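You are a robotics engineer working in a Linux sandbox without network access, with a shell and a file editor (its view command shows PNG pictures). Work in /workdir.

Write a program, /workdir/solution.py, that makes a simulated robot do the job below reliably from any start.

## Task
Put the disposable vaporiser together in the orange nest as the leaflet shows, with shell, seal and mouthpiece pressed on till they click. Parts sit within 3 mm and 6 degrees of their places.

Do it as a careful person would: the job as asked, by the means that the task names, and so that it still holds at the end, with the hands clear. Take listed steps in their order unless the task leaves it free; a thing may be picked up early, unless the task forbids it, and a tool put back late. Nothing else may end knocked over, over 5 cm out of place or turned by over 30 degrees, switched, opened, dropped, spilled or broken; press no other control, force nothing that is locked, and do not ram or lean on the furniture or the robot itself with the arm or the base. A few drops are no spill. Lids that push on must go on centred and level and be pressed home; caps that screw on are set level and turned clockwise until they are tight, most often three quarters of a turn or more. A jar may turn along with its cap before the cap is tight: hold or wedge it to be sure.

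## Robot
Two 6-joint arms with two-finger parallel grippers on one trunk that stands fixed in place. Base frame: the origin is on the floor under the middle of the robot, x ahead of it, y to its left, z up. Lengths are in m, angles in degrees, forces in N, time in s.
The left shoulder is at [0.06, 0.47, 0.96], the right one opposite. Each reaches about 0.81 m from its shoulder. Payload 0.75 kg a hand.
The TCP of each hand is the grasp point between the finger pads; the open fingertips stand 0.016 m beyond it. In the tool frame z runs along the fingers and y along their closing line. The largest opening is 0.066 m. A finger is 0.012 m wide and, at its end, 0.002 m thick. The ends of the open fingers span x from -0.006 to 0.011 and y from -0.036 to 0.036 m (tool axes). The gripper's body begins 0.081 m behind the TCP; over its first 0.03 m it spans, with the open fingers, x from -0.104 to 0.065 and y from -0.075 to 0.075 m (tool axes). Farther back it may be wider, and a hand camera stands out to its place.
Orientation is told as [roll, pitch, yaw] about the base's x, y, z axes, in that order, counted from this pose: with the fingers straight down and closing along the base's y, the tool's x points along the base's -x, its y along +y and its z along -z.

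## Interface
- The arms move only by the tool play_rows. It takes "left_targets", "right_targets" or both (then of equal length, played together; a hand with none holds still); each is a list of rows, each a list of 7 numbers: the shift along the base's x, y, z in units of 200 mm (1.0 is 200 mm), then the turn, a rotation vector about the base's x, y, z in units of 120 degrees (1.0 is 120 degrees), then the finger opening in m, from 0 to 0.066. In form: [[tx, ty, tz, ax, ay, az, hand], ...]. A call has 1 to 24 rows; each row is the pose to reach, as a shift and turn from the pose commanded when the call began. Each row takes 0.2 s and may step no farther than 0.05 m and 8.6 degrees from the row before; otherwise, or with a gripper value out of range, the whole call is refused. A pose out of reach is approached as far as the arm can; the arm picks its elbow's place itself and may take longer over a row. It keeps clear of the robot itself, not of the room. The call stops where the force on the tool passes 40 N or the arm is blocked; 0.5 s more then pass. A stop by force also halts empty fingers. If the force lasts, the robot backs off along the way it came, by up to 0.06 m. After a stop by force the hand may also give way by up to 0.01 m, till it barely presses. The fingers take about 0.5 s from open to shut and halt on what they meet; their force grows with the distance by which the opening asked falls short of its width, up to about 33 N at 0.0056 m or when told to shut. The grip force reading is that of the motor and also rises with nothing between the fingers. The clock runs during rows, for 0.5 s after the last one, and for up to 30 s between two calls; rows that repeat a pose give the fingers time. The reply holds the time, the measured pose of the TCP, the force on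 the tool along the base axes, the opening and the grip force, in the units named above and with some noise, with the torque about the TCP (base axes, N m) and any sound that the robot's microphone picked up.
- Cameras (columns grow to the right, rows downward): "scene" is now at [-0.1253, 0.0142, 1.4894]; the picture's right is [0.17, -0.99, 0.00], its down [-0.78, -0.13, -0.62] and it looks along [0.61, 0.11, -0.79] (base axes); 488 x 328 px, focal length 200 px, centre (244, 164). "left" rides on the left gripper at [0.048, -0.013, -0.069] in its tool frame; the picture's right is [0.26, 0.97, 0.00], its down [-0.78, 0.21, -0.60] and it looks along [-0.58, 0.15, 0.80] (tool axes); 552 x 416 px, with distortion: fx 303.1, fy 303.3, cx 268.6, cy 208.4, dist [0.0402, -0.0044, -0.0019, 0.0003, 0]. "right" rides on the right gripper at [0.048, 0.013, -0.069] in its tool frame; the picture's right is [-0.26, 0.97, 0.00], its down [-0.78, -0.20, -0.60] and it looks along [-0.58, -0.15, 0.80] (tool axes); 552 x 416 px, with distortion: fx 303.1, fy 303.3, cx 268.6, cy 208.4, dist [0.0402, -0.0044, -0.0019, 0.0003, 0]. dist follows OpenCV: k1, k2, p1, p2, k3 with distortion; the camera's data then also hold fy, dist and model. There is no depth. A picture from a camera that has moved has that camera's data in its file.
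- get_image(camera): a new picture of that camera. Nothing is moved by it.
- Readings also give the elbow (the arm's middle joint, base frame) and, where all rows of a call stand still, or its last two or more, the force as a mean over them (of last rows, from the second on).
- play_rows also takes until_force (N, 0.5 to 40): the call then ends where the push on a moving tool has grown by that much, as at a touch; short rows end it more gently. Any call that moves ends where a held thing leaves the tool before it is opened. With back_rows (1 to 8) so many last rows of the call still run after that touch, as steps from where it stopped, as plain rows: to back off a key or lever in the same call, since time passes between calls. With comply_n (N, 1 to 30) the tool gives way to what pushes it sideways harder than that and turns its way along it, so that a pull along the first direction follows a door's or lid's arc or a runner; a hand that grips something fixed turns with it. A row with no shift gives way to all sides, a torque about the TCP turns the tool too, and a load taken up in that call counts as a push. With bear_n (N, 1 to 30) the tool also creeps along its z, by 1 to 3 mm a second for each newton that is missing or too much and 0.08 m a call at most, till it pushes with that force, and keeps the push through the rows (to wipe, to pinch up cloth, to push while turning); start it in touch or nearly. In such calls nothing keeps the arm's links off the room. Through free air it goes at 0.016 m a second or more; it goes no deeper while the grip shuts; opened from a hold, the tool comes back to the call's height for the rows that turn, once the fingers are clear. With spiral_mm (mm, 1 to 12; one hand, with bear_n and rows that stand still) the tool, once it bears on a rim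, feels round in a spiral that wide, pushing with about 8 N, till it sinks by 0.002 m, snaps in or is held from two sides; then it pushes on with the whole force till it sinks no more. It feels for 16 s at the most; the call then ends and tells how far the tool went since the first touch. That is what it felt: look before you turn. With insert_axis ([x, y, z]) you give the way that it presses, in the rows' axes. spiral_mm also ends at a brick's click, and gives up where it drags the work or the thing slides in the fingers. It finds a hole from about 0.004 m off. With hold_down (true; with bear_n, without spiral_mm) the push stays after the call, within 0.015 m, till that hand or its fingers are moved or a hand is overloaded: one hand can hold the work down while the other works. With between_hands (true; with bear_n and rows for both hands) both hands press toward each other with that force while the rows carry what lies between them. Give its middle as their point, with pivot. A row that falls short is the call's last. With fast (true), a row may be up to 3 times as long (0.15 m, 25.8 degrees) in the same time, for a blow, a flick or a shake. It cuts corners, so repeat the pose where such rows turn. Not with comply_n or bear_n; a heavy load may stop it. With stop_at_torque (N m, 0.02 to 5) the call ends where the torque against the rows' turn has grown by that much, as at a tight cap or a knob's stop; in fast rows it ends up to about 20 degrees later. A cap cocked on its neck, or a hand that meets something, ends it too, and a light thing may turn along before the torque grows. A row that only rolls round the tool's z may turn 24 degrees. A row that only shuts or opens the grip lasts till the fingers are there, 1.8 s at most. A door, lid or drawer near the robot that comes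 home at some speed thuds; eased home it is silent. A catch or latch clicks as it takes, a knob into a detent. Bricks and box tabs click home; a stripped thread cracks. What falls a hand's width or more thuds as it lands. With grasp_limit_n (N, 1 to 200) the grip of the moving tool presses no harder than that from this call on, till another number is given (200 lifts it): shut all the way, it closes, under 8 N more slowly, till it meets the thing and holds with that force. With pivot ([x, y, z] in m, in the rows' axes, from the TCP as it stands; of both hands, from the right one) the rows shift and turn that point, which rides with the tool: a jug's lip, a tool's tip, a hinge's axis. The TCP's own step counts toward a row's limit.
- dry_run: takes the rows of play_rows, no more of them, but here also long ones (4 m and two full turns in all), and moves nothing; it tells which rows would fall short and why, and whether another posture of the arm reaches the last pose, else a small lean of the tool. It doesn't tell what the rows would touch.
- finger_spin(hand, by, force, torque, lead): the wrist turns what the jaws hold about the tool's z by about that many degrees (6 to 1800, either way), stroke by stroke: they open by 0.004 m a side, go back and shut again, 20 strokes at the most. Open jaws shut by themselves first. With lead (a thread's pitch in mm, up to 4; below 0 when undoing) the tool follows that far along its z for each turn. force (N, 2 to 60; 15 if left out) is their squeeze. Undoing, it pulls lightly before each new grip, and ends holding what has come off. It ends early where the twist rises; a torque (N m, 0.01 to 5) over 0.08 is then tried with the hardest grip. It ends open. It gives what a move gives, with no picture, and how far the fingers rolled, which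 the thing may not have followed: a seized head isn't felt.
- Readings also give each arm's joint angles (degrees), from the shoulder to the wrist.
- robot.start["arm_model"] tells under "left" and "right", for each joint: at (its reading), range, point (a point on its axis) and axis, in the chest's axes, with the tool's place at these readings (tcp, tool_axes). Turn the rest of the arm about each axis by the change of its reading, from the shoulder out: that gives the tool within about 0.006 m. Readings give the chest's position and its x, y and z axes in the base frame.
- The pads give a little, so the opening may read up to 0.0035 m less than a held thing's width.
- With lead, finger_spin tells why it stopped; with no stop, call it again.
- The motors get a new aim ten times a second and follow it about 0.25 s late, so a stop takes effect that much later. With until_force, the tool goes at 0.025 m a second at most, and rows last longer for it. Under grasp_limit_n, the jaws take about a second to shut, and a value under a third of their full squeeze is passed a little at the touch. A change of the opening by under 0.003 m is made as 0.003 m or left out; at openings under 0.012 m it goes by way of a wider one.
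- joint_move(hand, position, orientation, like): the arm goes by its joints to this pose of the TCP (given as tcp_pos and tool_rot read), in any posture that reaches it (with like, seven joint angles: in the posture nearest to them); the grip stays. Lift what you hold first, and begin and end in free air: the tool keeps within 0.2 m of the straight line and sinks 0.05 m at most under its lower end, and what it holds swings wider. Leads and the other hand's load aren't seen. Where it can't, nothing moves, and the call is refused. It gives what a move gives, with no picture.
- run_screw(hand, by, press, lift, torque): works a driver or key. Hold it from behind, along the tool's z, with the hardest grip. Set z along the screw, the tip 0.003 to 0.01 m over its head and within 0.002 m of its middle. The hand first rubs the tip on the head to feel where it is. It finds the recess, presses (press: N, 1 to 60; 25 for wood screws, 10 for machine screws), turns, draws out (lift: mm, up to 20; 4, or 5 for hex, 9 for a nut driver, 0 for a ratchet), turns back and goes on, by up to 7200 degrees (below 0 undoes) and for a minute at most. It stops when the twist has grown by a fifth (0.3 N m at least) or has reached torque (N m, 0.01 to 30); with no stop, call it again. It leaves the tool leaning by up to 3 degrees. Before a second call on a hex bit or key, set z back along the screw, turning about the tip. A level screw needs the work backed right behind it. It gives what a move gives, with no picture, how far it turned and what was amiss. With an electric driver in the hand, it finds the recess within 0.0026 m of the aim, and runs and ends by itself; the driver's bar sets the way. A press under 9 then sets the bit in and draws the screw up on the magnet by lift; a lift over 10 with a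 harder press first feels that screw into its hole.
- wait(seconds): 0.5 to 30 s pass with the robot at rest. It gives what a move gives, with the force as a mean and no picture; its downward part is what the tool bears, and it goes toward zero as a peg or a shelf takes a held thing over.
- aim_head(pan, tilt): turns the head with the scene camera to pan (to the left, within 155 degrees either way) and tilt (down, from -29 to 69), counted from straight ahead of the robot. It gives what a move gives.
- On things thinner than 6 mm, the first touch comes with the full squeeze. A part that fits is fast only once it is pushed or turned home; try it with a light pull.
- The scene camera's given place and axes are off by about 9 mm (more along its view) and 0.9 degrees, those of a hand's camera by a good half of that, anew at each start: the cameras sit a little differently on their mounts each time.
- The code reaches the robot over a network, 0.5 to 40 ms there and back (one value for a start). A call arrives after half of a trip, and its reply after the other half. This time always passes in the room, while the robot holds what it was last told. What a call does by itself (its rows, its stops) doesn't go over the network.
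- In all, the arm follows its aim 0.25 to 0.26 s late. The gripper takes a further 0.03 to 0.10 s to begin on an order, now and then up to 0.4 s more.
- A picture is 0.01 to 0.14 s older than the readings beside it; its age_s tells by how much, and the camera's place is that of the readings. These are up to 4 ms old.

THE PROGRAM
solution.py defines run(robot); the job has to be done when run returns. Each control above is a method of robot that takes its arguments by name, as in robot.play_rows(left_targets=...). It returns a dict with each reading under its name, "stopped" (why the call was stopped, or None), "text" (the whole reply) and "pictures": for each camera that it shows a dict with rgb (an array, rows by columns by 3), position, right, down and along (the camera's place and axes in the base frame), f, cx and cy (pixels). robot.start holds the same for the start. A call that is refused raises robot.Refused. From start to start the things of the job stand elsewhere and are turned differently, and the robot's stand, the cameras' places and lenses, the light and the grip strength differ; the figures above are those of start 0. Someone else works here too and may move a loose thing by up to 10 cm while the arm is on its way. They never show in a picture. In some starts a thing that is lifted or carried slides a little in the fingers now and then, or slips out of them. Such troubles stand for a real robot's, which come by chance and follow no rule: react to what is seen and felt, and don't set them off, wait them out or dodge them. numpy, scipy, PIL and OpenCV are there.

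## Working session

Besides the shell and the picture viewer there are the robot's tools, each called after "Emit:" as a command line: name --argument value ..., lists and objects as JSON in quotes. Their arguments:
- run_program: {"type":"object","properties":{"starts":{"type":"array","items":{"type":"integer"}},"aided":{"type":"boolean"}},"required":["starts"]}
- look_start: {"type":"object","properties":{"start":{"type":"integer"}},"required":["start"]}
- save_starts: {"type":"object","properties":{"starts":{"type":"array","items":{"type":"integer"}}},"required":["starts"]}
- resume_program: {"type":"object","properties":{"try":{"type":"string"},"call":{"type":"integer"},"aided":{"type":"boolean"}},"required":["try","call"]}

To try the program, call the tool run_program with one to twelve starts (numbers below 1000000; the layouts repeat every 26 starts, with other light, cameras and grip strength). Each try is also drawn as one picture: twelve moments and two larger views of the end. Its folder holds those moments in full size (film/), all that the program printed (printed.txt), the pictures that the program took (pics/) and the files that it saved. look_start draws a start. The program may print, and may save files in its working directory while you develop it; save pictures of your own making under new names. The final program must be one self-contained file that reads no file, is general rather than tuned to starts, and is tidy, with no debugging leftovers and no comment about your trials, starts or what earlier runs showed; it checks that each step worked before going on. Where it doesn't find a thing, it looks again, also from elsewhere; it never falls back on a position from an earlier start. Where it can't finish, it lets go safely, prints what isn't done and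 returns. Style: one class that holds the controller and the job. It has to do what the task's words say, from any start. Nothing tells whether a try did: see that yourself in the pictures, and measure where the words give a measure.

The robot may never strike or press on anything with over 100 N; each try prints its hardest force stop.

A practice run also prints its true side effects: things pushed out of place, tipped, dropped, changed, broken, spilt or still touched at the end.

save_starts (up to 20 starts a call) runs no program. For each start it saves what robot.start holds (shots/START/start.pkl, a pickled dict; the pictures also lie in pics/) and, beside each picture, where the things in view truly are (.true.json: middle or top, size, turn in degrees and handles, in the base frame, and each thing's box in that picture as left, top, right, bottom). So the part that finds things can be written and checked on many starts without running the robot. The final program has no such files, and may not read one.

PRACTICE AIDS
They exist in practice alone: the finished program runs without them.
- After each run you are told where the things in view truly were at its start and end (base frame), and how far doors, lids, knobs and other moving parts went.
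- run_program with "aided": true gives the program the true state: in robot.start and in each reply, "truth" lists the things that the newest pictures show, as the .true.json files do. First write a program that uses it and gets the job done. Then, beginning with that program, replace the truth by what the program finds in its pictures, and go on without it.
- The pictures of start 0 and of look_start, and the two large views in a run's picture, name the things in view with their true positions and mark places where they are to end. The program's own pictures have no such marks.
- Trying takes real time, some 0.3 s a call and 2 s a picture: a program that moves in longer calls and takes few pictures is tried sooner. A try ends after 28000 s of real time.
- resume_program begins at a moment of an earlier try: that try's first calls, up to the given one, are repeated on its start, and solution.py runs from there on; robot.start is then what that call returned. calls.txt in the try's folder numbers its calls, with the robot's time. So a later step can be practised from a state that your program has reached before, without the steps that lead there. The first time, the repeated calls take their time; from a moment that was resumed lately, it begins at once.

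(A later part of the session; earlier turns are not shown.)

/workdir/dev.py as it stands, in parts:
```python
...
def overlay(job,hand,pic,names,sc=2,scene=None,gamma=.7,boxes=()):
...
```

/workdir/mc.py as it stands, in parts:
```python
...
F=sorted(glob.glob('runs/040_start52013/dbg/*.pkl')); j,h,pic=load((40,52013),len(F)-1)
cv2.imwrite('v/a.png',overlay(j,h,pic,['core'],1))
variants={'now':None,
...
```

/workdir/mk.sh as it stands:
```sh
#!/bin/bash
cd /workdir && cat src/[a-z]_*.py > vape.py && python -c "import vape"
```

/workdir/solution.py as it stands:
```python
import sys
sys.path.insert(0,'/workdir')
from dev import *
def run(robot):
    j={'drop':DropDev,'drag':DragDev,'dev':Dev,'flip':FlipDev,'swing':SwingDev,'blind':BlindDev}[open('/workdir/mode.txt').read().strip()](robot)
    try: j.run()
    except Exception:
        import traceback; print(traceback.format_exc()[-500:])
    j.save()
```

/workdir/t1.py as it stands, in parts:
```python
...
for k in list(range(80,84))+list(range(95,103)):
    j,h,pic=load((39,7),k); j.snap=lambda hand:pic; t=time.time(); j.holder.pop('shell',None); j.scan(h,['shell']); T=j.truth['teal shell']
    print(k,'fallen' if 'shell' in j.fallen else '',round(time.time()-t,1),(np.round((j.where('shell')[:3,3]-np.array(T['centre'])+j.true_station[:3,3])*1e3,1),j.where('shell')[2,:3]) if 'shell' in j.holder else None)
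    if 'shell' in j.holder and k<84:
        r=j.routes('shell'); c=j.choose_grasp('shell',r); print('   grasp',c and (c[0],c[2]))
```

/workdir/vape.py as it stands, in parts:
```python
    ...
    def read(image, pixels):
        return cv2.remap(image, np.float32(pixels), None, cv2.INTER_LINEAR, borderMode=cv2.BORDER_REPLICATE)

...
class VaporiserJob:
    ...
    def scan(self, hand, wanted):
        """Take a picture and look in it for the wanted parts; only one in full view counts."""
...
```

```bash
cd /workdir; cat src/e_job.py src/f_find.py
```

```text
# ---------------------------------------------------------------- the job

WIDE_OPEN = .066
TAKE_GAP, LEAVE_GAP = 13 * MM, 7 * MM       # how much wider than a part the fingers open
HOVER = 45 * MM
STOP_COST = 2.5
PATIENCE = 3                                # misses in a row before another way is sought
PARKED = np.array([12, -22, 118, 0, 84, 12]) * DEG
PAD = shift(2 * MM, 0, 12 * MM)             # what a slipping part swings about, in the tool's frame
FINGERTIPS = shift(3.5 * MM, 0, 17.5 * MM)
SLIPPED = spread(np.array([3, .7, 3]), np.array([3, 8, 3]))
LEANS, HEADINGS, ROLLS = np.reshape(np.meshgrid(range(0, 60, 12), range(0, 360, 30), range(0, 360, 30)), (3, -1)) * DEG
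ATTITUDES = spin(Z, HEADINGS) @ spin(Y, LEANS) @ spin(Z, ROLLS - HEADINGS) @ TOOL_DOWN
ARM_ERRORS = {'zero': np.full(6, 2 * DEG), 'sag': np.array([0, .1, .2, .8, .8, .8]) * DEG + 1e-6,
              'base': spread(5, .5), 'drift': spread(.6, .2), 'mount': spread(6.5, np.array([.4, .4, .5]))}


Stuck = type('Stuck', (Exception,), {})     # the job cannot go on
Hitch = type('Hitch', (Stuck,), {})         # a step went wrong and can be tried again


class VaporiserJob:
    """The controller and the job.

    The filter's state has six numbers for each kind of arm error, for the station and for each part;
    the latter are steps from a pose kept in anchor. The parts whose place is known are the keys of
    holder, which names the hand that has them. The parts that have been checked in the nest are in home.
    """

    def __init__(self, robot):
        self.robot, self.reading = robot, robot.start
        self.arms = {hand: Record(command=None, aim=None, trend=np.zeros(6), trim=np.zeros(6), grip=WIDE_OPEN,
                                  tint=np.ones(3), looked_from=np.zeros(6), halted=False) for hand in SIDE}
        keys = [*product(SIDE, ARM_ERRORS), 'station', *PARTS]
        self.slot = {key: slice(6 * k, 6 * k + 6) for k, key in enumerate(keys)}
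        self.state, self.covariance = np.zeros(6 * len(keys)), np.zeros((6 * len(keys),) * 2)
        for hand, kind in product(SIDE, ARM_ERRORS):
            self.restart((hand, kind), ARM_ERRORS[kind])
        self.anchor = {'station': shift(.47, .03, .76)}     # where the search for the nest begins
        self.holder, self.working, self.home, self.clicks = {}, None, [], 0
        self.tried, self.misses, self.fallen = {name: [] for name in PARTS}, 0, set()

    def call(self, control, **arguments):
        """Use one of the robot's controls, keeping its readings and counting the parts that click home."""
        self.reading = {**self.reading, **getattr(self.robot, control)(**arguments)}
        for sound in re.findall(r'snap|click|pop', ' '.join(re.findall(r'heard:.*', self.reading['text']))):
            self.clicks = max(0, self.clicks + (-1 if sound == 'pop' else 1))
        return self.reading

    # ---- what is believed

    def restart(self, key, deviations):
        """Forget what the filter has learned about one thing."""
        slot = self.slot[key]
        self.state[slot] = self.covariance[slot] = self.covariance[:, slot] = 0
        self.covariance[slot, slot] = np.diag(deviations ** 2)

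    def believe(self, name, pose, deviations, holder=None):
        """Take a part to be at this pose, in the station's frame or in that of its holder."""
        self.anchor[name], self.holder[name] = pose, holder
        self.restart(name, deviations)

    def doubt(self, key, deviations):
        self.covariance[self.slot[key], self.slot[key]] += np.diag(deviations ** 2)

    def local(self, name, state=None):
        """The pose of a part on the bench or in its hand, or of the station in the robot's frame."""
        return nudge(self.anchor[name], (self.state if state is None else state)[..., self.slot[name]])

    def read_joints(self, hand):
        pose = shift(*self.reading[f'{hand}_tcp_pos'])
        pose[:3, :3] = Rotation.from_euler('xyz', self.reading[f'{hand}_tool_rot'], degrees=True).as_matrix()
        return joints_for(hand, inv(SHOULDER[hand]) @ pose @ TOOL_DOWN)

    def tool(self, hand, q=None, state=None):
        """Where the tool truly is when the joints read q."""
        q, state = self.read_joints(hand) if q is None else q, self.state if state is None else state
        zero, sag, base, drift = (state[..., self.slot[hand, kind]] for kind in ('zero', 'sag', 'base', 'drift'))
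        reached = links(hand, q + zero + sag * gravity_torques(hand, q))[-1]
        return nudge(inv(self.local('station', state)) @ nudge(SHOULDER[hand], base) @ reached, drift)

    def joints(self, hand, pose):
        """What the joints have to read for the tool to be truly at this pose."""
        q = joints_for(hand, inv(SHOULDER[hand]) @ self.local('station') @ pose)
        for _ in range(3):
            q = joints_for(hand, links(hand, q)[-1] @ inv(self.tool(hand, q)) @ pose)
        return q

    def mount(self, hand, state=None):
        return nudge(MOUNT[hand], (self.state if state is None else state)[..., self.slot[hand, 'mount']])

    def camera(self, hand, state=None):
        return self.tool(hand, state=state) @ self.mount(hand, state)

    def where(self, name, state=None):
        """A part's pose in the station's frame."""
        holder = self.holder[name]
        return self.tool(holder, state=state) @ self.local(name, state) if holder else self.local(name, state)

    def in_view(self, hand, name, state=None):
        if name == 'fingers':
            return inv(self.mount(hand, state))
        return inv(self.camera(hand, state)) @ (np.eye(4) if name == 'fixture' else self.where(name, state))

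    def sensitivity(self, hand, name, state):
        """How a body's pose in the camera's frame changes with each number of the state."""
        poses = self.in_view(hand, name, np.vstack([state, state + 1e-6 * np.eye(len(state))]))
        return between(poses[0], poses[1:]).T / 1e-6

    # ---- seeing

    def snap(self, hand):
        """Take a picture; the arm's drift is forgotten by as much as it has moved since the last one."""
        arm, q, slot = self.arms[hand], self.read_joints(hand), self.slot[hand, 'drift']
        kept = .98 * np.exp(-norm(q - arm.looked_from))
        arm.looked_from = q
        self.state[slot] *= kept
        self.covariance[slot] *= kept
        self.covariance[:, slot] *= kept
        self.doubt((hand, 'drift'), ARM_ERRORS['drift'] * (1 - kept ** 2) ** .5)
        return develop(self.call('get_image', camera=hand)['pictures'][hand], arm.tint)

    def scene(self, hand):
        meshes = {**MESHES, 'fingers': finger_mesh(self.reading[f'{hand}_finger_gap'])}
        return {name: (meshes[name], self.in_view(hand, name)) for name in ('fingers', 'fixture', *self.holder)}

    def match(self, hand, picture, name):
        """Fit a body to a picture, within what is believed about it."""
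        rate = self.sensitivity(hand, name, self.state)
        covariance = rate @ self.covariance @ rate.T + np.diag(spread(.15, .1) ** 2)
        return fit(picture, self.scene(hand), name, covariance, self.camera(hand))

    def learn(self, hand, name, found):
        """Iterated Kalman update from one fit."""
        state, noise = self.state, found.noise + np.diag(spread(.1, .1 if name == 'fixture' else .3) ** 2)
        for _ in range(3):
            rate = self.sensitivity(hand, name, state)
            gain = self.covariance @ rate.T @ inv(rate @ self.covariance @ rate.T + noise)
            miss = between(self.in_view(hand, name, state), found.pose) + found.beyond
            state = self.state + gain @ (miss + rate @ (state - self.state))
        keep = np.eye(len(state)) - gain @ rate
        self.state, self.covariance = state, keep @ self.covariance @ keep.T + gain @ noise @ gain.T

    def accept(self, hand, name, found, quality):
        """Learn from a fit if it is good enough."""
        good = found.quality > quality and found.surprise < 7
        if good:
            self.learn(hand, name, found)
        return good

    def measure(self, hand, picture, name):
        return self.accept(hand, name, self.match(hand, picture, name), .4 if name in PARTS else .55)

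    def tell_ends(self, hand, picture, name):
        """Tell a part's ends apart, if the picture allows; the shell's differ only by the white band near its top."""
        if name != 'shell':
            return True
        scene, teal = self.scene(hand), []
        for pose in scene[name][1] @ spin(Y, np.array([0, np.pi])):
            alone = {name: (MESHES[name], pose)}
            band = (paint(picture, alone) == WHITE) & (paint(picture, {**scene, **alone}) == WHITE)
            band = cv2.erode(np.uint8(band), np.ones((3, 3))) > 0
            teal.append(picture.match[TEAL][band].mean() if band.sum() > 60 else .45)
        if teal[0] - teal[1] > .3:
            self.anchor[name] = self.anchor[name] @ spin(Y, np.pi)
        return min(teal) < .15 and max(teal) > .4

    def orient(self, hand):
        """Take a picture and learn from the landmarks in it where the camera is."""
        picture = self.snap(hand)
        for name in ['fixture'] + [name for name in ('core', 'shell') if name in self.home][-1:]:
            self.measure(hand, picture, name)
        return picture

    def look(self, hand, name, quality=.4):
        """Take a picture and tell whether a part was seen; a clearly better fit some way off means it has moved.

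        If the first fit is poor, the part is also sought swung round in the fingers, or tipped in the fixture.
        """
        def worth(fitted):
            return fitted.quality + .5 * np.log(fitted.merit + .02) - .05 * fitted.surprise

        self.doubt(name, spread(.15, .2))
        picture, holder, pose = self.orient(hand), self.holder[name], self.local(name)
        found = self.match(hand, picture, name)
        best = worth(found) + .28, found, (self.anchor[name], self.state.copy(), self.covariance.copy())
        pivot, widest = PAD, 96 * (found.quality < .6 or found.surprise > 3.5)
        if not holder:
            pivot, widest = pose @ shift(z=-PARTS[name].half[Z]) @ ACROSS, 36 * (found.quality < .4) * in_fixture(pose)
        for swing in sorted(range(-widest, widest + 1, 12), key=abs):
            self.believe(name, pivot @ spin(Y, swing * DEG) @ inv(pivot) @ pose,
                         SLIPPED if holder else play_at_rest(name, pose, 7, 12), holder)
            moved = self.match(hand, picture, name)
            if worth(moved) - .003 * min(abs(swing), 36) > best[0] and moved.quality > .55 and moved.merit > .27:
                best = worth(moved), moved, (self.anchor[name], self.state.copy(), self.covariance.copy())
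        _, found, (self.anchor[name], self.state, self.covariance) = best
        seen = self.accept(hand, name, found, quality)
        if seen:
            self.tell_ends(hand, picture, name)
        return seen

    # ---- moving

    def play(self, hand, commands):
        """Run through joint commands."""
        arm, path = self.arms[hand], []
        for last, q in zip([arm.command, *commands], commands):
            step = between(*links(hand, np.array([last, q]))[-1])
            count = int(max(norm(step[:3]) / .04, norm(step[3:]) / (7.5 * DEG))) + 1
            path += list(np.linspace(last, q, count + 1)[1:])
        for first in range(0, len(path), 24):
            chunk = np.array(path[first:first + 24])
            steps = between(links(hand, arm.command)[-1], links(hand, chunk)[-1]) / spread(200, 120)
            rows = np.c_[steps, np.full(len(chunk), arm.grip)].tolist()
            stopped = self.call('play_rows', **{f'{hand}_targets': rows})['stopped']
            arm.command = chunk[-1]
            if stopped:
                arm.command, arm.aim, arm.halted = self.read_joints(hand), self.read_joints(hand), True
                raise Hitch(f'the {hand} arm was stopped')

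    def follow(self, hand, path):
        """Make the joints pass through these readings, leading each by its friction."""
        arm, commands = self.arms[hand], []
        for q in np.clip(path, *JOINT_RANGE):
            trend = np.clip(arm.trend + (q - arm.aim) / (.03 * DEG), -1, 1)
            middle, half = joint_play(hand, q)
            if np.abs(trend - arm.trend).max() > .5:
                commands.append(arm.aim - middle + trend * half)
            commands.append(q - middle + trend * half)
            arm.aim, arm.trend = q, trend
        self.play(hand, commands + commands[-1:] * 2)

    def take_command(self, hand):
        """Make the commanded pose known, by a joint move to where the arm already is."""
        arm, q = self.arms[hand], self.read_joints(hand)
        q = q - joint_play(hand, q)[0]
        pose = SHOULDER[hand] @ links(hand, q)[-1]
        angles = Rotation.from_matrix((pose @ TOOL_DOWN)[:3, :3]).as_euler('xyz', degrees=True)
        self.call('joint_move', hand=hand, position=pose[:3, 3].tolist(), orientation=angles.tolist(),
                  like=np.insert(q / DEG, 2, 0).tolist())
        arm.command, arm.aim, arm.trend, arm.halted = q, self.read_joints(hand), np.zeros(6), False

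    def glide(self, hand, pose):
        """Go straight to a pose."""
        start = self.tool(hand, self.arms[hand].aim)
        step = between(start, nudge(pose, self.arms[hand].trim))
        count = int(max(norm(step[:3]) / (8 * MM), norm(step[3:]) / (4 * DEG))) + 1
        path = self.joints(hand, nudge(start, np.linspace(0, 1, count + 1)[1:, None] * step))
        self.follow(hand, path)

    def steer(self, hand, pose, gain):
        """Trim the aim by what the tool is off a pose."""
        arm, limit = self.arms[hand], spread(3, 1.5)
        arm.trim = np.clip(arm.trim + gain * between(self.tool(hand), pose), -limit, limit)

    def settle(self, hand, pose, tolerance):
        """Go to a pose and trim the aim till the tool is there; height counts less."""
        for _ in range(5):
            self.glide(hand, pose)
            miss = between(self.tool(hand), pose)
            if norm(miss[:3] * [1, 1, .5]) < tolerance and norm(miss[3:]) < DEG:
                break
            self.steer(hand, pose, .6)

    def set_grip(self, hand, gap):
        arm = self.arms[hand]
        arm.grip = float(np.clip(gap, 0, WIDE_OPEN))
        self.play(hand, [arm.command] * 3)

    def obstacles(self, *skipped):
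        deck = (inv(self.local('station')) @ ROBOT_DECK[0], ROBOT_DECK[1])
        return FURNITURE + FIXTURE + [deck] + [(self.where(name), PARTS[name].half) for name in self.holder
                                               if name not in skipped and not self.holder[name]]

    def held(self, hand):
        return next((name for name, holder in self.holder.items() if holder == hand), None)

    def room_for(self, hand, poses):
        """The clearance of the hand, as it is now and with what it holds, at these tool poses."""
        points, room = HAND.points + HAND.opens * self.reading[f'{hand}_finger_gap'], HAND.room
        name = self.held(hand)
        if name:
            load = carry(self.local(name), box_points(PARTS[name].half))
            points, room = np.vstack([points, load]), np.r_[room, np.full(len(load), 2 * MM)]
        return clearance(carry(poses, points), room, self.obstacles())

    def travel(self, hand, goal):
        """Go to the joint readings goal, raising the arm on the way as far as it takes to stay clear."""
        if self.working not in (None, hand):
            self.park(self.working)
        self.working, start, routes = hand, self.arms[hand].aim, []
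        self.arms[hand].trim = np.zeros(6)
        ends = self.tool(hand, np.array([start, goal]))
        for lift in np.array([0, 20, 40, 60, 85, 110, 140, 180, 240]) * MM:
            raised = self.joints(hand, shift(z=np.maximum(ends[:, Z, 3].min() + lift - ends[:, Z, 3], 0)) @ ends)
            corners = [start, *raised.clip(*JOINT_RANGE), goal] if lift else [start, goal]
            path = np.vstack([np.linspace(a, b, int(norm((b - a) * [3, 3, 2.5, 1, 1.3, 1]) / (9 * DEG)) + 2)[1:]
                              for a, b in zip(corners, corners[1:])])
            room = self.room_for(hand, self.tool(hand, np.vstack([start, path])))
            away = np.minimum(np.arange(len(room)), np.arange(len(room))[::-1])
            wanted = np.minimum(min(room[0], room[-1]) - MM + 4 * MM * away, 30 * MM)
            routes.append((min((room - wanted).min(), 0), -lift, path))
            if routes[-1][0] == 0:
                break
        self.follow(hand, max(routes, key=lambda route: route[:2])[2])

    def park(self, hand):
        self.travel(hand, PARKED)
        self.working = None

    def view(self, hand, target, standoff, toward=(0, 0, -1), yaw=None):
        """Aim the hand's camera at a point from as near to the given direction as the arm allows."""
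        for away in standoff * np.array([1, 1.2, 1.45]):
            focus = self.mount(hand) @ shift(0, -.24 * away, .97 * away)
            poses = shift(*target) @ ATTITUDES @ shift(*-focus[:3, 3])
            sight = (target - (poses @ self.mount(hand))[:, :3, 3]) / away
            q = self.joints(hand, poses)
            cost = np.arccos(sight @ toward / norm(toward) * .999) + .08 * norm(q - self.arms[hand].aim, axis=1)
            if yaw is not None:
                cost += 1 - np.cos(ROLLS - yaw)
            cost[(joint_margin(q) < 4 * DEG) | (self.room_for(hand, poses) < 25 * MM)] = np.inf
            if cost.min() < np.inf:
                self.travel(hand, q[cost.argmin()])
                if self.arms[hand].grip < WIDE_OPEN and not self.held(hand):
                    self.set_grip(hand, WIDE_OPEN)
                return True
        return False

    # ---- finding things

    def spots(self, hand, picture, mask):
        """Places on the bench that the thick patches of a mask cover, the thickest first."""
        camera, spots = self.camera(hand), []
        thickness = cv2.distanceTransform(np.pad(np.uint8(mask), 1), cv2.DIST_L2, 3)[1:-1:2, 1:-1:2]
        rows, columns = np.nonzero(thickness > 3)
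        sight = rays(picture, 2. * np.c_[columns, rows]) @ camera[:3, :3].T
        depth = (12 * MM - camera[Z, 3]) / np.minimum(sight[:, Z], -.1)
        points, thickness = camera[:3, 3] + depth[:, None] * sight, thickness[rows, columns] * depth / picture.f
        thickness *= (points[:, X] > BENCH_FRONT) & (clearance(points[:, None], 0, FURNITURE) > 0) & (depth < .38)
        while len(spots) < 12 and thickness.max(initial=0) > 4 * MM:
            spots.append(points[thickness.argmax()])
            thickness[norm(points - spots[-1], axis=1) < 22 * MM] = 0
        return spots

    def find_station(self, hand):
        """Find the orange nest, which fixes the station's frame."""
        guess = self.anchor['station']
        for x, y, standoff in [(0, 0, .32), (-.05, .12, .34), (0, -.1, .34), (-.05, 0, .26), (0, .2, .3)]:
            if not self.view(hand, np.array([x, y, 0]), standoff):
                continue
            picture = self.snap(hand)
            orange = cv2.morphologyEx(np.uint8(picture.match[ORANGE] > .5), cv2.MORPH_CLOSE, np.ones((29, 29)))
            for spot, yaw in product(self.spots(hand, picture, orange)[:4], (0, -12, 12)):
                self.anchor['station'] = guess @ shift(*spot[:2]) @ spin(Z, yaw * DEG)
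                self.restart('station', spread(np.array([8, 8, 1]), np.array([.2, .2, 3])))
                if self.measure(hand, picture, 'fixture'):
                    return
            self.anchor['station'] = guess
        raise Stuck('the nest was not found')

    def calibrate(self, hand):
        """Learn an arm's errors by looking at the fixture from several sides."""
        side, seen = SIDE[hand], 0
        for standoff, x, y, yaw in [(.26, 0, .3, 0), (.2, 0, 0, 90), (.2, .7, .2, 0), (.19, .3, .8, -70),
                                    (.17, .5, .5, 60), (.17, 0, .2, 150), (.2, .2, 1.2, 90), (.22, 1.2, 0, -30)]:
            if self.view(hand, np.array([0, .03, .01]), standoff, (x, y * side, -1), yaw * side * DEG):
                picture = self.snap(hand)
                seen += self.measure(hand, picture, 'fixture') & self.measure(hand, picture, 'fingers')
        if seen < 3:
            raise Stuck(f'the {hand} camera could not make out the nest')

    def identify(self, hand, picture, spot, names):
        """Which of the named parts may lie near a spot, and how: a list of (score, name, pose)."""
        camera, guesses, fits = self.camera(hand), [], []
        scene = {name: body for name, body in self.scene(hand).items() if name not in names}
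        radius = int(14 * MM * picture.f / norm(spot - camera[:3, 3]))
        for name in names:
            mesh = MESHES[name]
            coloured = mesh.corners[np.unique(mesh.faces[mesh.colours == PARTS[name].colour])]
            coloured = np.array([coloured.min(0), coloured.max(0)])
            for way, rest in enumerate(PARTS[name].rests[:None if name in self.fallen else 1]):
                for yaw in range(0, 360 if abs(rest[Z, Z]) < .99 else 180, 15):
                    patch = carry(on_bench(name, rest, yaw=yaw * DEG), coloured)[:, :2].mean(0)
                    pose = inv(camera) @ on_bench(name, rest, *spot[:2] - patch, yaw * DEG)
                    moved, score = slide(picture, {**scene, name: (mesh, pose)}, name, radius)
                    sight = rays(picture, project(picture, pose[None, :3, 3]) + moved)[0]
                    pose[:3, 3] = sight * (camera[Z, :3] @ pose[:3, 3]) / (camera[Z, :3] @ sight)
                    guesses.append((score, name, way, yaw, pose))
        axes = np.kron(np.eye(2), camera[:3, :3])
        for _ in range(2 + len(guesses) // 12):
            score, name, way, yaw, pose = max(guesses, key=lambda guess: guess[0], default=[0] * 5)
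            guesses = [g for g in guesses if g[1:3] != (name, way) or np.cos((g[3] - yaw) * DEG) < .8]
            if score < .45:
                break
            deviations = np.hypot(play_at_rest(name, camera @ pose, 1.5, 7), spread(np.array([0, 0, 2]), 2))
            found = fit(picture, {**scene, name: (MESHES[name], pose)}, name,
                        axes.T @ np.diag(deviations ** 2) @ axes, camera)
            if found.quality > .55:
                _, score = slide(picture, {**scene, name: (MESHES[name], found.pose)}, name, 1)
                fits.append((found.merit + 2 * score - .02 * found.surprise, name, camera @ found.pose))
        return fits

    def scan(self, hand, wanted):
        """Take a picture and look in it for the wanted parts; only one in full view counts."""
        picture = self.orient(hand)
        bare = cv2.dilate(paint(picture, self.scene(hand)), np.ones((5, 5))) == 0
        for colour in {PARTS[name].colour for name in wanted}:
            colours = (DARK, WHITE) if colour in (DARK, WHITE) else (colour,)
            alike = [name for name in PARTS if PARTS[name].colour in colours and name not in self.home]
            mask = cv2.morphologyEx(np.uint8(picture.match[colour] > .5), cv2.MORPH_CLOSE, np.ones((5, 5))) & bare
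            fits = [entry for spot in self.spots(hand, picture, mask)
                    for entry in self.identify(hand, picture, spot, alike)]
            while fits:
                score, name, pose = max(fits, key=lambda entry: entry[0])
                fits = [entry for entry in fits if norm((entry[2] - pose)[:3, 3]) > 22 * MM]
                pixels = project(picture, carry(inv(self.camera(hand)) @ pose, box_points(.8 * PARTS[name].half)))
                shown = cv2.remap(np.float32(bare), np.float32([pixels]), None, cv2.INTER_NEAREST).mean()
                framed = (pixels > 0).all() and (pixels < picture.size).all()
                if name in wanted and name not in self.holder and framed and shown > .7 and score > 1.6:
                    pose = come_to_rest(name, pose)
                    self.believe(name, pose, play_at_rest(name, pose, 4, 5))
                    if not (self.measure(hand, picture, name) and self.tell_ends(hand, picture, name)):
                        del self.holder[name]

    def nearer_hand(self, point):
        return 'left' if carry(self.local('station'), np.array([point]))[0, Y] > -.02 else 'right'

    def search(self, names, near=None):
        """Look over the bench till the parts are found, first closely at a point if one is given.

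        If one round does not find them, they may have tumbled, or lie where another part was taken to be.
        """
        def sweep(views, sought):
            for name in sought:
                self.holder.pop(name, None)
            for standoff, toward, spot in views:
                if set(names) <= set(self.holder):
                    break
                if self.view(self.nearer_hand(spot), spot, standoff, toward):
                    self.scan(self.working, [name for name in sought if name not in self.holder])
            return [name for name in names if name not in self.holder]

        spots, close = [np.array([x, y, 0]) for y in (.24, .08, -.08, -.24, -.38, .38) for x in (-.13, .03)], []
        if near is not None:
            spots = sorted([near * [1, 1, 0], *spots], key=lambda spot: norm(spot - near))
            close = [(.17, toward, spots[0]) for toward in [(0, 0, -1), (.5, .3, -1), (0, -.5, -1)]]
        wide, *slanted = ([(standoff, toward, spot) for spot in spots] for standoff, toward in
                          [(.26, (0, 0, -1)), (.2, (.4, .3, -1)), (.22, (.1, -.5, -1))])
        missing = sweep(close[:1] + wide[:1] + close[1:] + wide[1:], names)
        if missing:
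            others = [name for name in self.holder if not self.holder[name] and not in_fixture(self.where(name))]
            self.fallen.update(missing)
            missing = sweep(close + slanted[0] + slanted[1] + wide, missing + others)
            self.holder.update(dict.fromkeys(others))
        if missing:
            raise Stuck(f'the {" and the ".join(missing)} could not be found')

    def locate(self, name):
        """Make sure of where a part is that no hand holds; one that seems amiss in the nest is seen from all sides."""
        spot, seen = self.where(name)[:3, 3], False
        if in_fixture(self.where(name)):
            hand = self.working or self.nearer_hand(spot)
            for toward in [(.7, 0, -1), (.4, .8, -1), (.4, -.8, -1)]:
                seen |= self.view(hand, spot, .15, toward) and self.look(hand, name, .5)
                if seen and (self.is_seated(name) or not at_nest(self.where(name))):
                    break
        if not seen:
            self.search([name], spot)

    def balance_colours(self, hand):
        """Take a camera's colour cast from the grey of its fingers."""
        picture = self.snap(hand)
        self.measure(hand, picture, 'fingers')
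        fingers = paint(picture, {'fingers': self.scene(hand)['fingers']})
        grey = picture.rgb[cv2.erode(fingers, np.ones((15, 15))) > 0]
        tint = np.median((grey + 1) / (grey.mean(1, keepdims=True) + 1), 0)
        self.arms[hand].tint = np.clip(tint, .88, 1.12) ** .7

    def prepare(self):
        """Get to know the arms and the cameras, and find the nest and the parts."""
        for hand in SIDE:
            self.take_command(hand)
        for hand in SIDE:
            self.park(hand)
        for hand in SIDE:
            self.balance_colours(hand)
        self.find_station('left')
        self.believe('core', CORE_IN_HOLDER, spread(.5, .7))
        for hand in reversed(SIDE):
            self.calibrate(hand)
        self.search([name for name in PARTS if name != 'core'])
```

```bash
cd /workdir; cat src/g_plan.py src/h_work.py
```

```text
    # ---- planning

    def effort(self, name, hand, places, grasps, widths, spare=TAKE_GAP, rise=30 * MM):
        """How awkward it is to hold a part by each grasp at each place; infinite where it cannot be done."""
        if len(places) * len(grasps) > 20000:
            return np.vstack([self.effort(name, hand, half, grasps, widths, spare, rise)
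                              for half in np.array_split(places, 2)])
        poses = places[:, None] @ grasps
        cost = np.full(poses.shape[:2], np.inf)
        place, grasp = np.nonzero((poses[..., Z, Z] < -.35) & (np.abs(poses[..., Z, Y]) < .33))
        poses = poses[place, grasp]
        k = joint_margin(joints_for(hand, inv(SHOULDER[hand]) @ self.local('station') @ poses)) > -3 * DEG
        k &= (poses[:, Z, :3] @ HAND.points.T - HAND.room).min(1) + poses[:, Z, 3] > 0
        if not k.any():
            return cost
        place, grasp, poses = place[k], grasp[k], poses[k]
        stages = np.array([poses, poses @ shift(z=-HOVER), shift(z=rise) @ poses])
        q = self.joints(hand, stages)
        margin = joint_margin(q).min(0)
        k = (margin > 2 * DEG) & (np.ptp(q, axis=0).max(1) < 60 * DEG)
        room, boxes = np.inf, self.obstacles(name)
        for stage, extra in [(0, 0), (0, spare), (1, spare)]:
            points = HAND.points + HAND.opens * (widths[grasp[k], None, None] + extra)
            room = np.minimum(room, clearance(carry(stages[stage, k], points), HAND.room, boxes, 10 * MM))
        lean = np.arccos(-poses[k, Z, Z].clip(-1, 1))
        cost[place[k], grasp[k]] = np.where(room > .5 * MM, (
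            1.5 * lean ** 2 + 2 * np.exp(-margin[k] / (7 * DEG)) + 2 * np.exp(-room / (2.5 * MM))
            + 30 * poses[k, Z, Y] ** 2 + .1 * q[0, k, 5] ** 2 + .1 * q[0, k, 3] ** 2), np.inf)
        return cost

    def seats(self, name):
        """The poses that a part may end in: either way round, but the core as it stood in its holder."""
        turns = [0] if name == 'core' and name not in self.fallen else [0, np.pi]
        return PARTS[name].seat @ spin(Z, np.array(turns))

    def stops(self, name):
        """Free places on the bench where a part can be put down to be taken anew, and where it then lies.

        A fallen part may need turning over, so it may be put down on any side; a squat one may be
        let go aslant, to drop onto its foot.
        """
        part, spots = PARTS[name], []
        grid = np.array([[x, y, 0] for x in (-150, -115, -80) for y in range(-260, 261, 20)]) * MM
        room = np.min([distance(grid + [0, 0, pose[Z, 3]], pose, half) for pose, half in self.obstacles(name)], 0)
        for k in np.argsort(-room):
            if room[k] > norm(part.half) + 8 * MM and all(norm(grid[k] - spot) > 65 * MM for spot in spots):
                spots.append(grid[k])
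        tilts, step = [(part.tilts[0],) * 2], 20
        if name in self.fallen and part.half[Z] < 15 * MM:
            tilts = [(0, 0), (25, 0), (-25, 0), *((side * part.tilts[1],) * 2 for side in (1, -1))]
            step = 30
        return np.moveaxis([[on_bench(name, spin(X, tilt * DEG), *spot[:2], yaw * DEG) for tilt in pair]
                            for pair in tilts for spot in spots for yaw in range(0, 360, step)], 1, 0)

    def routes(self, name):
        """The cost of getting a part home from each grasp of each hand, and from each stop.

        A grasp is dearer if it fails once the part has tipped a little in it, or if it has been tried before.
        """
        part, (stops, lies), held = PARTS[name], self.stops(name), []
        for hand in SIDE:
            cost = [self.effort(name, hand, self.seats(name), part.grasps @ spin(Y, tip * DEG), part.widths,
                                LEAVE_GAP, part.rims[0] + 15 * MM).min(0) for tip in (0, -4, 4)]
            held.append(2 * cost[0] + 1.5 * np.isinf(cost).sum(0))
        worn = np.tile(part.drawbacks * 1., (len(SIDE), 1))
        for hand, grasp in self.tried[name]:
            worn[list(SIDE).index(hand)] += 2 * ((part.grasps * grasp)[:, :3, :3].sum((1, 2)) > 2.9)
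        poses, index = np.unique(np.array([stops, lies]).reshape(-1, 4, 4), axis=0, return_inverse=True)
        effort = np.array([self.effort(name, hand, poses, part.grasps, part.widths) for hand in SIDE])
        putting, taking = np.split(effort[:, index.ravel()], 2, axis=1)
        held = held + worn
        for _ in range(3):
            rest = STOP_COST + (taking + held[:, None]).min((0, 2))
            held = np.minimum(held, (putting + rest[:, None]).min(1) + worn)
        return Record(held=held, stops=stops, rest=rest)

    def choose_grasp(self, name, routes):
        """The hand, grasp and width for taking a part up, if any; at need the hand is canted or twisted."""
        part, place, options = PARTS[name], self.where(name)[None], []
        for (side, hand), cant, twist in product(enumerate(SIDE), (0, -14, 14), (0, -18, 18)):
            grasps = (part.grasps @ shift(z=15 * MM) @ spin(X, cant * DEG) @ spin(Z, twist * DEG)
                      @ shift(z=-(18 if cant else 15) * MM))
            cost = self.effort(name, hand, place, grasps, part.widths)[0] + routes.held[side]
            k = cost.argmin()
            options.append((cost[k] + 4 * bool(cant) + 3.5 * bool(twist), hand, grasps[k], part.widths[k]))
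        cost, *choice = min(options, key=lambda option: option[0])
        return choice if cost < np.inf else None

    def choose_push(self, name):
        """The hand and the two tool poses between which its shut fingertips best sweep a loose part into the open."""
        place, heading = self.where(name), np.arange(0, 360, 15) * DEG
        corners, ahead = carry(place, box_points(PARTS[name].half)), spin(Z, heading)[:, :3, X]
        swept = corners + np.multiply.outer(np.arange(15, 50, 10) * MM, ahead)[:, :, None]
        room = np.min([swept[..., X] - BENCH_FRONT, *(distance(swept, *b) for b in self.obstacles(name))], (0, 3))
        behind = ((place[:3, 3] - corners) @ ahead.T).max(0) + 12 * MM
        starts = shift(*(place[:2, 3] - behind[:, None] * ahead[:, :2]).T, 6 * MM)
        ends = shift(*55 * MM * ahead.T) @ starts
        touches = ATTITUDES @ inv(FINGERTIPS), np.zeros(len(ATTITUDES)), 0
        gain = np.where(room.min(0) > 0, 5 * np.tanh(room / (20 * MM)).sum(0), -np.inf)
        cost = np.array([self.effort(None, hand, starts, *touches) + self.effort(name, hand, ends, *touches)
                         for hand in SIDE]) - gain[:, None]
        if in_fixture(place) or cost.min() == np.inf:
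            raise Stuck(f'no way was found to take the {name}')
        side, way, k = np.unravel_index(cost.argmin(), cost.shape)
        return list(SIDE)[side], starts[way] @ touches[0][k], ends[way] @ touches[0][k]

    def choose_place(self, name, routes, aside):
        """Where to bring a held part next, and whether that is its seat.

        At need it is let go a little high; as a last resort it is set down upright, or as it hangs in the fingers.
        """
        hand, seats, held, options = self.holder[name], self.seats(name), self.local(name), []
        grip, hanging = (inv(held)[None], np.array([self.gap(hand)])), TOOL_DOWN @ shift(*-held[:3, 3]) @ held
        anyhow = [on_bench(name, turn, *stop[:2, 3], np.arctan2(stop[Y, X], stop[X, X]))
                  for turn in (np.eye(4), hanging) for stop in routes.stops]
        stops = np.vstack([routes.stops, anyhow])
        rest = np.r_[routes.rest.clip(max=60), np.repeat([80, 100], len(routes.stops))]
        for spare in np.array([0, 2, 4, 7, 11]) * MM:
            cost = self.effort(name, hand, shift(z=spare) @ stops, *grip)[:, 0] + rest
            options.append((cost.min() + spare / MM, shift(z=spare) @ stops[cost.argmin()], False))
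            if spare < 5 * MM and not aside:
                cost = self.effort(name, hand, shift(z=spare) @ seats, *grip, LEAVE_GAP, PARTS[name].rims[0] + 15 * MM)
                options.append((2 * cost.min() + spare / MM, seats[cost.argmin()], True))
        cost, *choice = min(options, key=lambda option: option[0])
        if cost == np.inf:
            raise Stuck(f'no place was found for the {name}')
        return choice

    # ---- handling

    def gap(self, hand):
        return self.reading[f'{hand}_finger_gap']

    def push_free(self, name):
        """Push a part that cannot be taken to another place."""
        hand, start, end = self.choose_push(name)
        self.misses = 0
        self.fallen.add(name)
        self.set_grip(hand, 0)
        self.travel(hand, self.joints(hand, start @ shift(z=-HOVER)))
        for pose in (start, end, end @ shift(z=-HOVER)):
            self.glide(hand, pose)

    def take(self, name, hand, grasp, width):
        """Pick a part up."""
        self.misses += 1
        if self.misses > 1:
            self.tried[name].append((hand, grasp))
        self.set_grip(hand, width + TAKE_GAP)
        self.travel(hand, self.joints(hand, self.where(name) @ grasp @ shift(z=-HOVER)))
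        planned = self.where(name)
        for back in (HOVER / 2, 4 * MM):
            if not self.look(hand, name) or norm(between(planned, self.where(name)) / spread(8, 10)) > 1:
                raise Hitch(f'the {name} is not where it was')
            pose = self.where(name) @ grasp @ shift(z=-back)
            self.glide(hand, pose)
            self.steer(hand, pose, .5)
        self.look(hand, name)
        self.settle(hand, self.where(name) @ grasp, MM)
        self.tried[name].append((hand, grasp))
        self.set_grip(hand, 0)
        if not -6 * MM < self.gap(hand) - width < 4 * MM:
            self.open_up(hand, width + TAKE_GAP)
            raise Hitch(f'the {name} was missed')
        held, rise = inv(self.tool(hand)) @ self.where(name), self.rise_for(name)
        across = max(np.vstack([held[:3, :3].T, -held[:3, :3].T]), key=lambda axis: axis[Y])
        squaring = np.r_[0, -held[Y, 3], 0, np.cross(across, [0, .7, 0])]
        deviations = spread(np.array([1, .5, 1]), np.array([1.5, 1, 1.5])) + .5 * np.abs(squaring)
        self.believe(name, nudge(held, squaring), deviations, hand)
        self.misses = 0
        self.glide(hand, shift(z=rise) @ self.tool(hand))
        self.check_hold(name)

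    def rise_for(self, name):
        """How far a part has to go straight up to be free of the nest or whatever it stands in."""
        place, part = self.where(name), PARTS[name]
        return max(30 * MM, (part.seat[Z, 3] + part.rims[0] + 10 * MM - place[Z, 3]) * at_nest(place))

    def check_hold(self, name):
        """See how a part lies in the fingers by now; tells whether it could be made out."""
        hand, before = self.holder[name], self.local(name)
        if self.gap(hand) < 8 * MM:
            raise Hitch(f'the {name} has left the fingers')
        seen = self.look(hand, name)
        if norm(between(before, self.local(name)) / spread(7, 8)) > 1:
            raise Hitch(f'the {name} has slid in the fingers')
        return seen

    def grip_at(self, name, place):
        """The tool pose that puts a held part at a place."""
        return place @ inv(self.local(name))

    def open_up(self, hand, gap):
        self.set_grip(hand, gap)
        self.glide(hand, self.tool(hand) @ shift(z=-HOVER / 2))

    def let_go(self, name, place):
        hand = self.holder[name]
        self.believe(name, place, spread(.6, .6))
        self.open_up(hand, self.gap(hand) + LEAVE_GAP)

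    def held_up(self, hand, pose):
        """Whether something keeps the tool from coming down to a pose, going by its lag and the force."""
        return (self.tool(hand) - pose)[Z, 3] / MM + (self.reading[f'{hand}_wrist_force'][Z] - 2) / 3 > 4

    def circle(self, hand, pose, radius):
        """Feel round a pose, spiralling out and back in."""
        angle = np.linspace(0, 4 * np.pi, 21)[1:]
        out = radius * np.sin(angle / 4)
        poses = shift(out * np.cos(angle), out * np.sin(angle)) @ nudge(pose, self.arms[hand].trim)
        self.follow(hand, self.joints(hand, poses))

    def lower(self, name, place, start, end, enough):
        """Lower a held part over a place in short steps till it meets something; tells if it got low enough.

        Where it is held up too early, it bears lightly on that rim and feels round for the way in.
        """
        def arrived():
            return (self.where(name) - place)[Z, 3] < enough or self.has_clicked(name)

        hand = self.holder[name]
        for height in np.linspace(start, end, int((start - end) / (3 * MM)) + 2)[1:]:
            pose = self.grip_at(name, shift(z=height) @ place)
            self.glide(hand, pose)
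            for radius in (2 * MM, 4 * MM):
                if self.held_up(hand, pose) and not arrived():
                    self.circle(hand, pose, radius)
            if self.held_up(hand, pose):
                break
            self.steer(hand, pose, np.array([.3, .3, 0, .3, .3, .3]))
        return arrived()

    def put_down(self, name, place):
        """Set a held part down on the bench."""
        hand = self.holder[name]
        self.travel(hand, self.joints(hand, self.grip_at(name, shift(z=25 * MM) @ place)))
        self.check_hold(name)
        self.glide(hand, self.grip_at(name, shift(z=8 * MM) @ place))
        self.lower(name, place, 8 * MM, -MM, np.inf)
        self.let_go(name, place)

    def pass_rim(self, name, seat, rim, goal):
        """Get a held part past a rim and down to the height goal, never unseen; where it is stopped, aim anew."""
        hand, above = self.holder[name], rim + 5 * MM
        for _ in range(3):
            self.glide(hand, self.grip_at(name, shift(z=above) @ seat))
            if self.check_hold(name):
                self.settle(hand, self.grip_at(name, shift(z=above) @ seat), .8 * MM)
                if self.lower(name, seat, above, goal or -3 * MM, goal + 3.5 * MM):
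                    return
            self.doubt(name, SLIPPED / 4)
        self.misses += 1
        del self.home[-1:]
        raise Hitch(f'the {name} does not go in')

    def insert(self, name, seat):
        """Line a held part up over its seat and slide it in."""
        hand, rims = self.holder[name], PARTS[name].rims
        self.travel(hand, self.joints(hand, self.grip_at(name, shift(z=rims[0] + 15 * MM) @ seat)))
        self.check_hold(name)
        for rim, goal in zip(rims, [*(rims[1:] + 5 * MM), 0]):
            self.pass_rim(name, seat, rim, goal)
        self.let_go(name, seat)

    def press(self, name):
        """Push on a seated part with the fingertips, ever harder, till it clicks."""
        part, place = PARTS[name], self.where(name)
        gaps = np.full(len(part.presses), part.press_gap)
        cost = np.array([self.effort(name, hand, (shift(z=5 * MM) @ place)[None], part.presses, gaps, 0)[0]
                         for hand in SIDE])
        if cost.min() == np.inf:
            raise Stuck(f'the {name} is out of reach')
        side, k = np.unravel_index(cost.argmin(), cost.shape)
        hand, touch = list(SIDE)[side], part.presses[k]
        self.misses += 1
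        self.travel(hand, self.joints(hand, shift(z=30 * MM) @ place @ touch))
        self.look(hand, name)
        self.set_grip(hand, part.press_gap)
        self.glide(hand, shift(z=6 * MM) @ self.where(name) @ touch)
        self.look(hand, name)
        pose = self.where(name) @ touch
        self.settle(hand, shift(z=6 * MM) @ pose, .7 * MM)
        self.glide(hand, pose)
        q = self.arms[hand].aim
        frames = links(hand, q)
        lead = joint_torques(hand, frames, (frames[-1] @ FINGERTIPS)[:3, 3], [0, 0, -1]) / JOINT_STIFFNESS
        for force in range(4, 35, 3):
            self.follow(hand, [q + force * lead])
            if self.has_clicked(name) or self.reading[f'{hand}_wrist_force'][Z] > 32:
                break
        self.glide(hand, shift(z=25 * MM) @ pose)
        self.set_grip(hand, WIDE_OPEN)
        if not self.has_clicked(name):
            raise Hitch(f'the {name} did not click')

    # ---- the steps

    def nearest_seat(self, name):
        return min(self.seats(name), key=lambda seat: norm(between(seat, self.where(name))))

    def has_clicked(self, name):
        return 0 < PARTS[name].clicks <= self.clicks

    def is_seated(self, name):
        """Whether a part is in its seat; one that has clicked is fast to the stack and cannot be set right."""
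        if self.has_clicked(name) and not at_nest(self.where(name)):
            raise Stuck('the stack has left the nest')
        return self.has_clicked(name) or norm(between(self.nearest_seat(name), self.where(name)) / spread(3, 6)) < 1

    def loose(self):
        return [name for name in PARTS if name not in self.home]

    def recover(self):
        """After a hitch, lift a halted or laden hand clear, and note a part that has left the fingers."""
        for hand, arm in self.arms.items():
            name = self.held(hand)
            place = self.where(name) if name else None
            if arm.halted or name and at_nest(place):
                with suppress(Hitch):
                    self.glide(hand, shift(z=self.rise_for(name) if name else 30 * MM) @ self.tool(hand))
            if arm.halted:
                self.take_command(hand)
            if name and self.gap(hand) < 8 * MM:
                self.believe(name, self.nearest_seat(name) if at_nest(place) else place, spread(2, 3))
                self.fallen.add(name)
                del self.home[-1:]

    def advance(self):
        """Look what has become of the part that is due, and make the next move.

        A part that will not go in, sits wrongly or does not click is laid aside to be looked at anew.
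        """
        self.home = [name for name in self.home if PARTS[name].clicks <= self.clicks]
        due, *later = self.loose()
        name = self.held('left') or self.held('right')
        if not name:
            self.locate(due)
            if self.is_seated(due):
                if self.clicks >= PARTS[due].clicks:
                    self.believe(due, self.nearest_seat(due), spread(.5, .4))
                    self.misses = 0
                    return self.home.append(due)
                if self.misses < PATIENCE:
                    return self.press(due)
                self.fallen.add(due)
            name = next((other for other in later if norm(self.where(other)[:2, 3]) < 60 * MM), due)
            if name != due:
                self.locate(name)
        routes, aside = self.routes(name), name != due
        if not self.holder[name]:
            choice = self.choose_grasp(name, routes)
            if not choice or self.misses >= PATIENCE and not in_fixture(self.where(name)):
                return self.push_free(name)
            aside |= at_nest(self.where(name))
            self.take(name, *choice)
        place, home = self.choose_place(name, routes, aside or self.misses)
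        return (self.insert if home else self.put_down)(name, place)

    def assemble(self):
        """Fit the parts in the leaflet's order, trying again after each hitch."""
        hitches = []
        for _ in range(60):
            try:
                self.advance()
            except Hitch as hitch:
                hitches.append(str(hitch))
                self.recover()
            if not self.loose():
                return
        raise Stuck(', '.join(dict.fromkeys(hitches)) or 'the parts would not stay in place')

    def withdraw(self):
        """Lay down whatever is still held and take the hands away."""
        for hand in SIDE:
            with suppress(Stuck, self.robot.Refused):
                self.recover()
                name = self.held(hand)
                if name:
                    self.put_down(name, self.choose_place(name, self.routes(name), aside=True)[0])
        if self.working:
            with suppress(Stuck, self.robot.Refused):
                self.park(self.working)

    def run(self):
        try:
            self.prepare()
            self.assemble()
        except (Stuck, self.robot.Refused, np.linalg.LinAlgError) as trouble:
            print(f'Stopped, as {trouble}.')
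        self.withdraw()
        print(f'Not fitted: {", ".join(self.loose())}.' if self.loose() else 'The vaporiser is put together.')


def run(robot):
    VaporiserJob(robot).run()
```

```bash
cd /workdir; export OMP_NUM_THREADS=1 OPENBLAS_NUM_THREADS=1; ./mk.sh; cp vape.py solution.py; cp -r src src_040
python - <<'E'
s=open('mc.py').read()
s=s.replace("cv2.imwrite('v/a.png',overlay(j,h,pic,['core'],1))","""j.snap=lambda hand:pic
j.fallen.add('core')
if 'core' not in j.holder: j.scan(h,['core'])
print(j.holder)
if 'core' not in j.holder: j.holder['core']=None
cv2.imwrite('v/a.png',overlay(j,h,pic,['core'],1))""")
open('mc.py','w').write(s)
E
timeout 550 python mc.py
```

```text
{'seal': None, 'mouthpiece': None, 'end cap': None, 'shell': None, 'core': None}
[[ 0.2   0.26  0.95  0.06]
 [ 0.98 -0.01 -0.2  -0.02]
 [-0.05  0.97 -0.25  0.01]
 [ 0.    0.    0.    1.  ]] stuck
grasp
    [39. 62.] [ 0.6 -0.8]
old {'grasp': 51, 'push': 8, 'stuck': 1}
new {'grasp': 56, 'push': 4}
```

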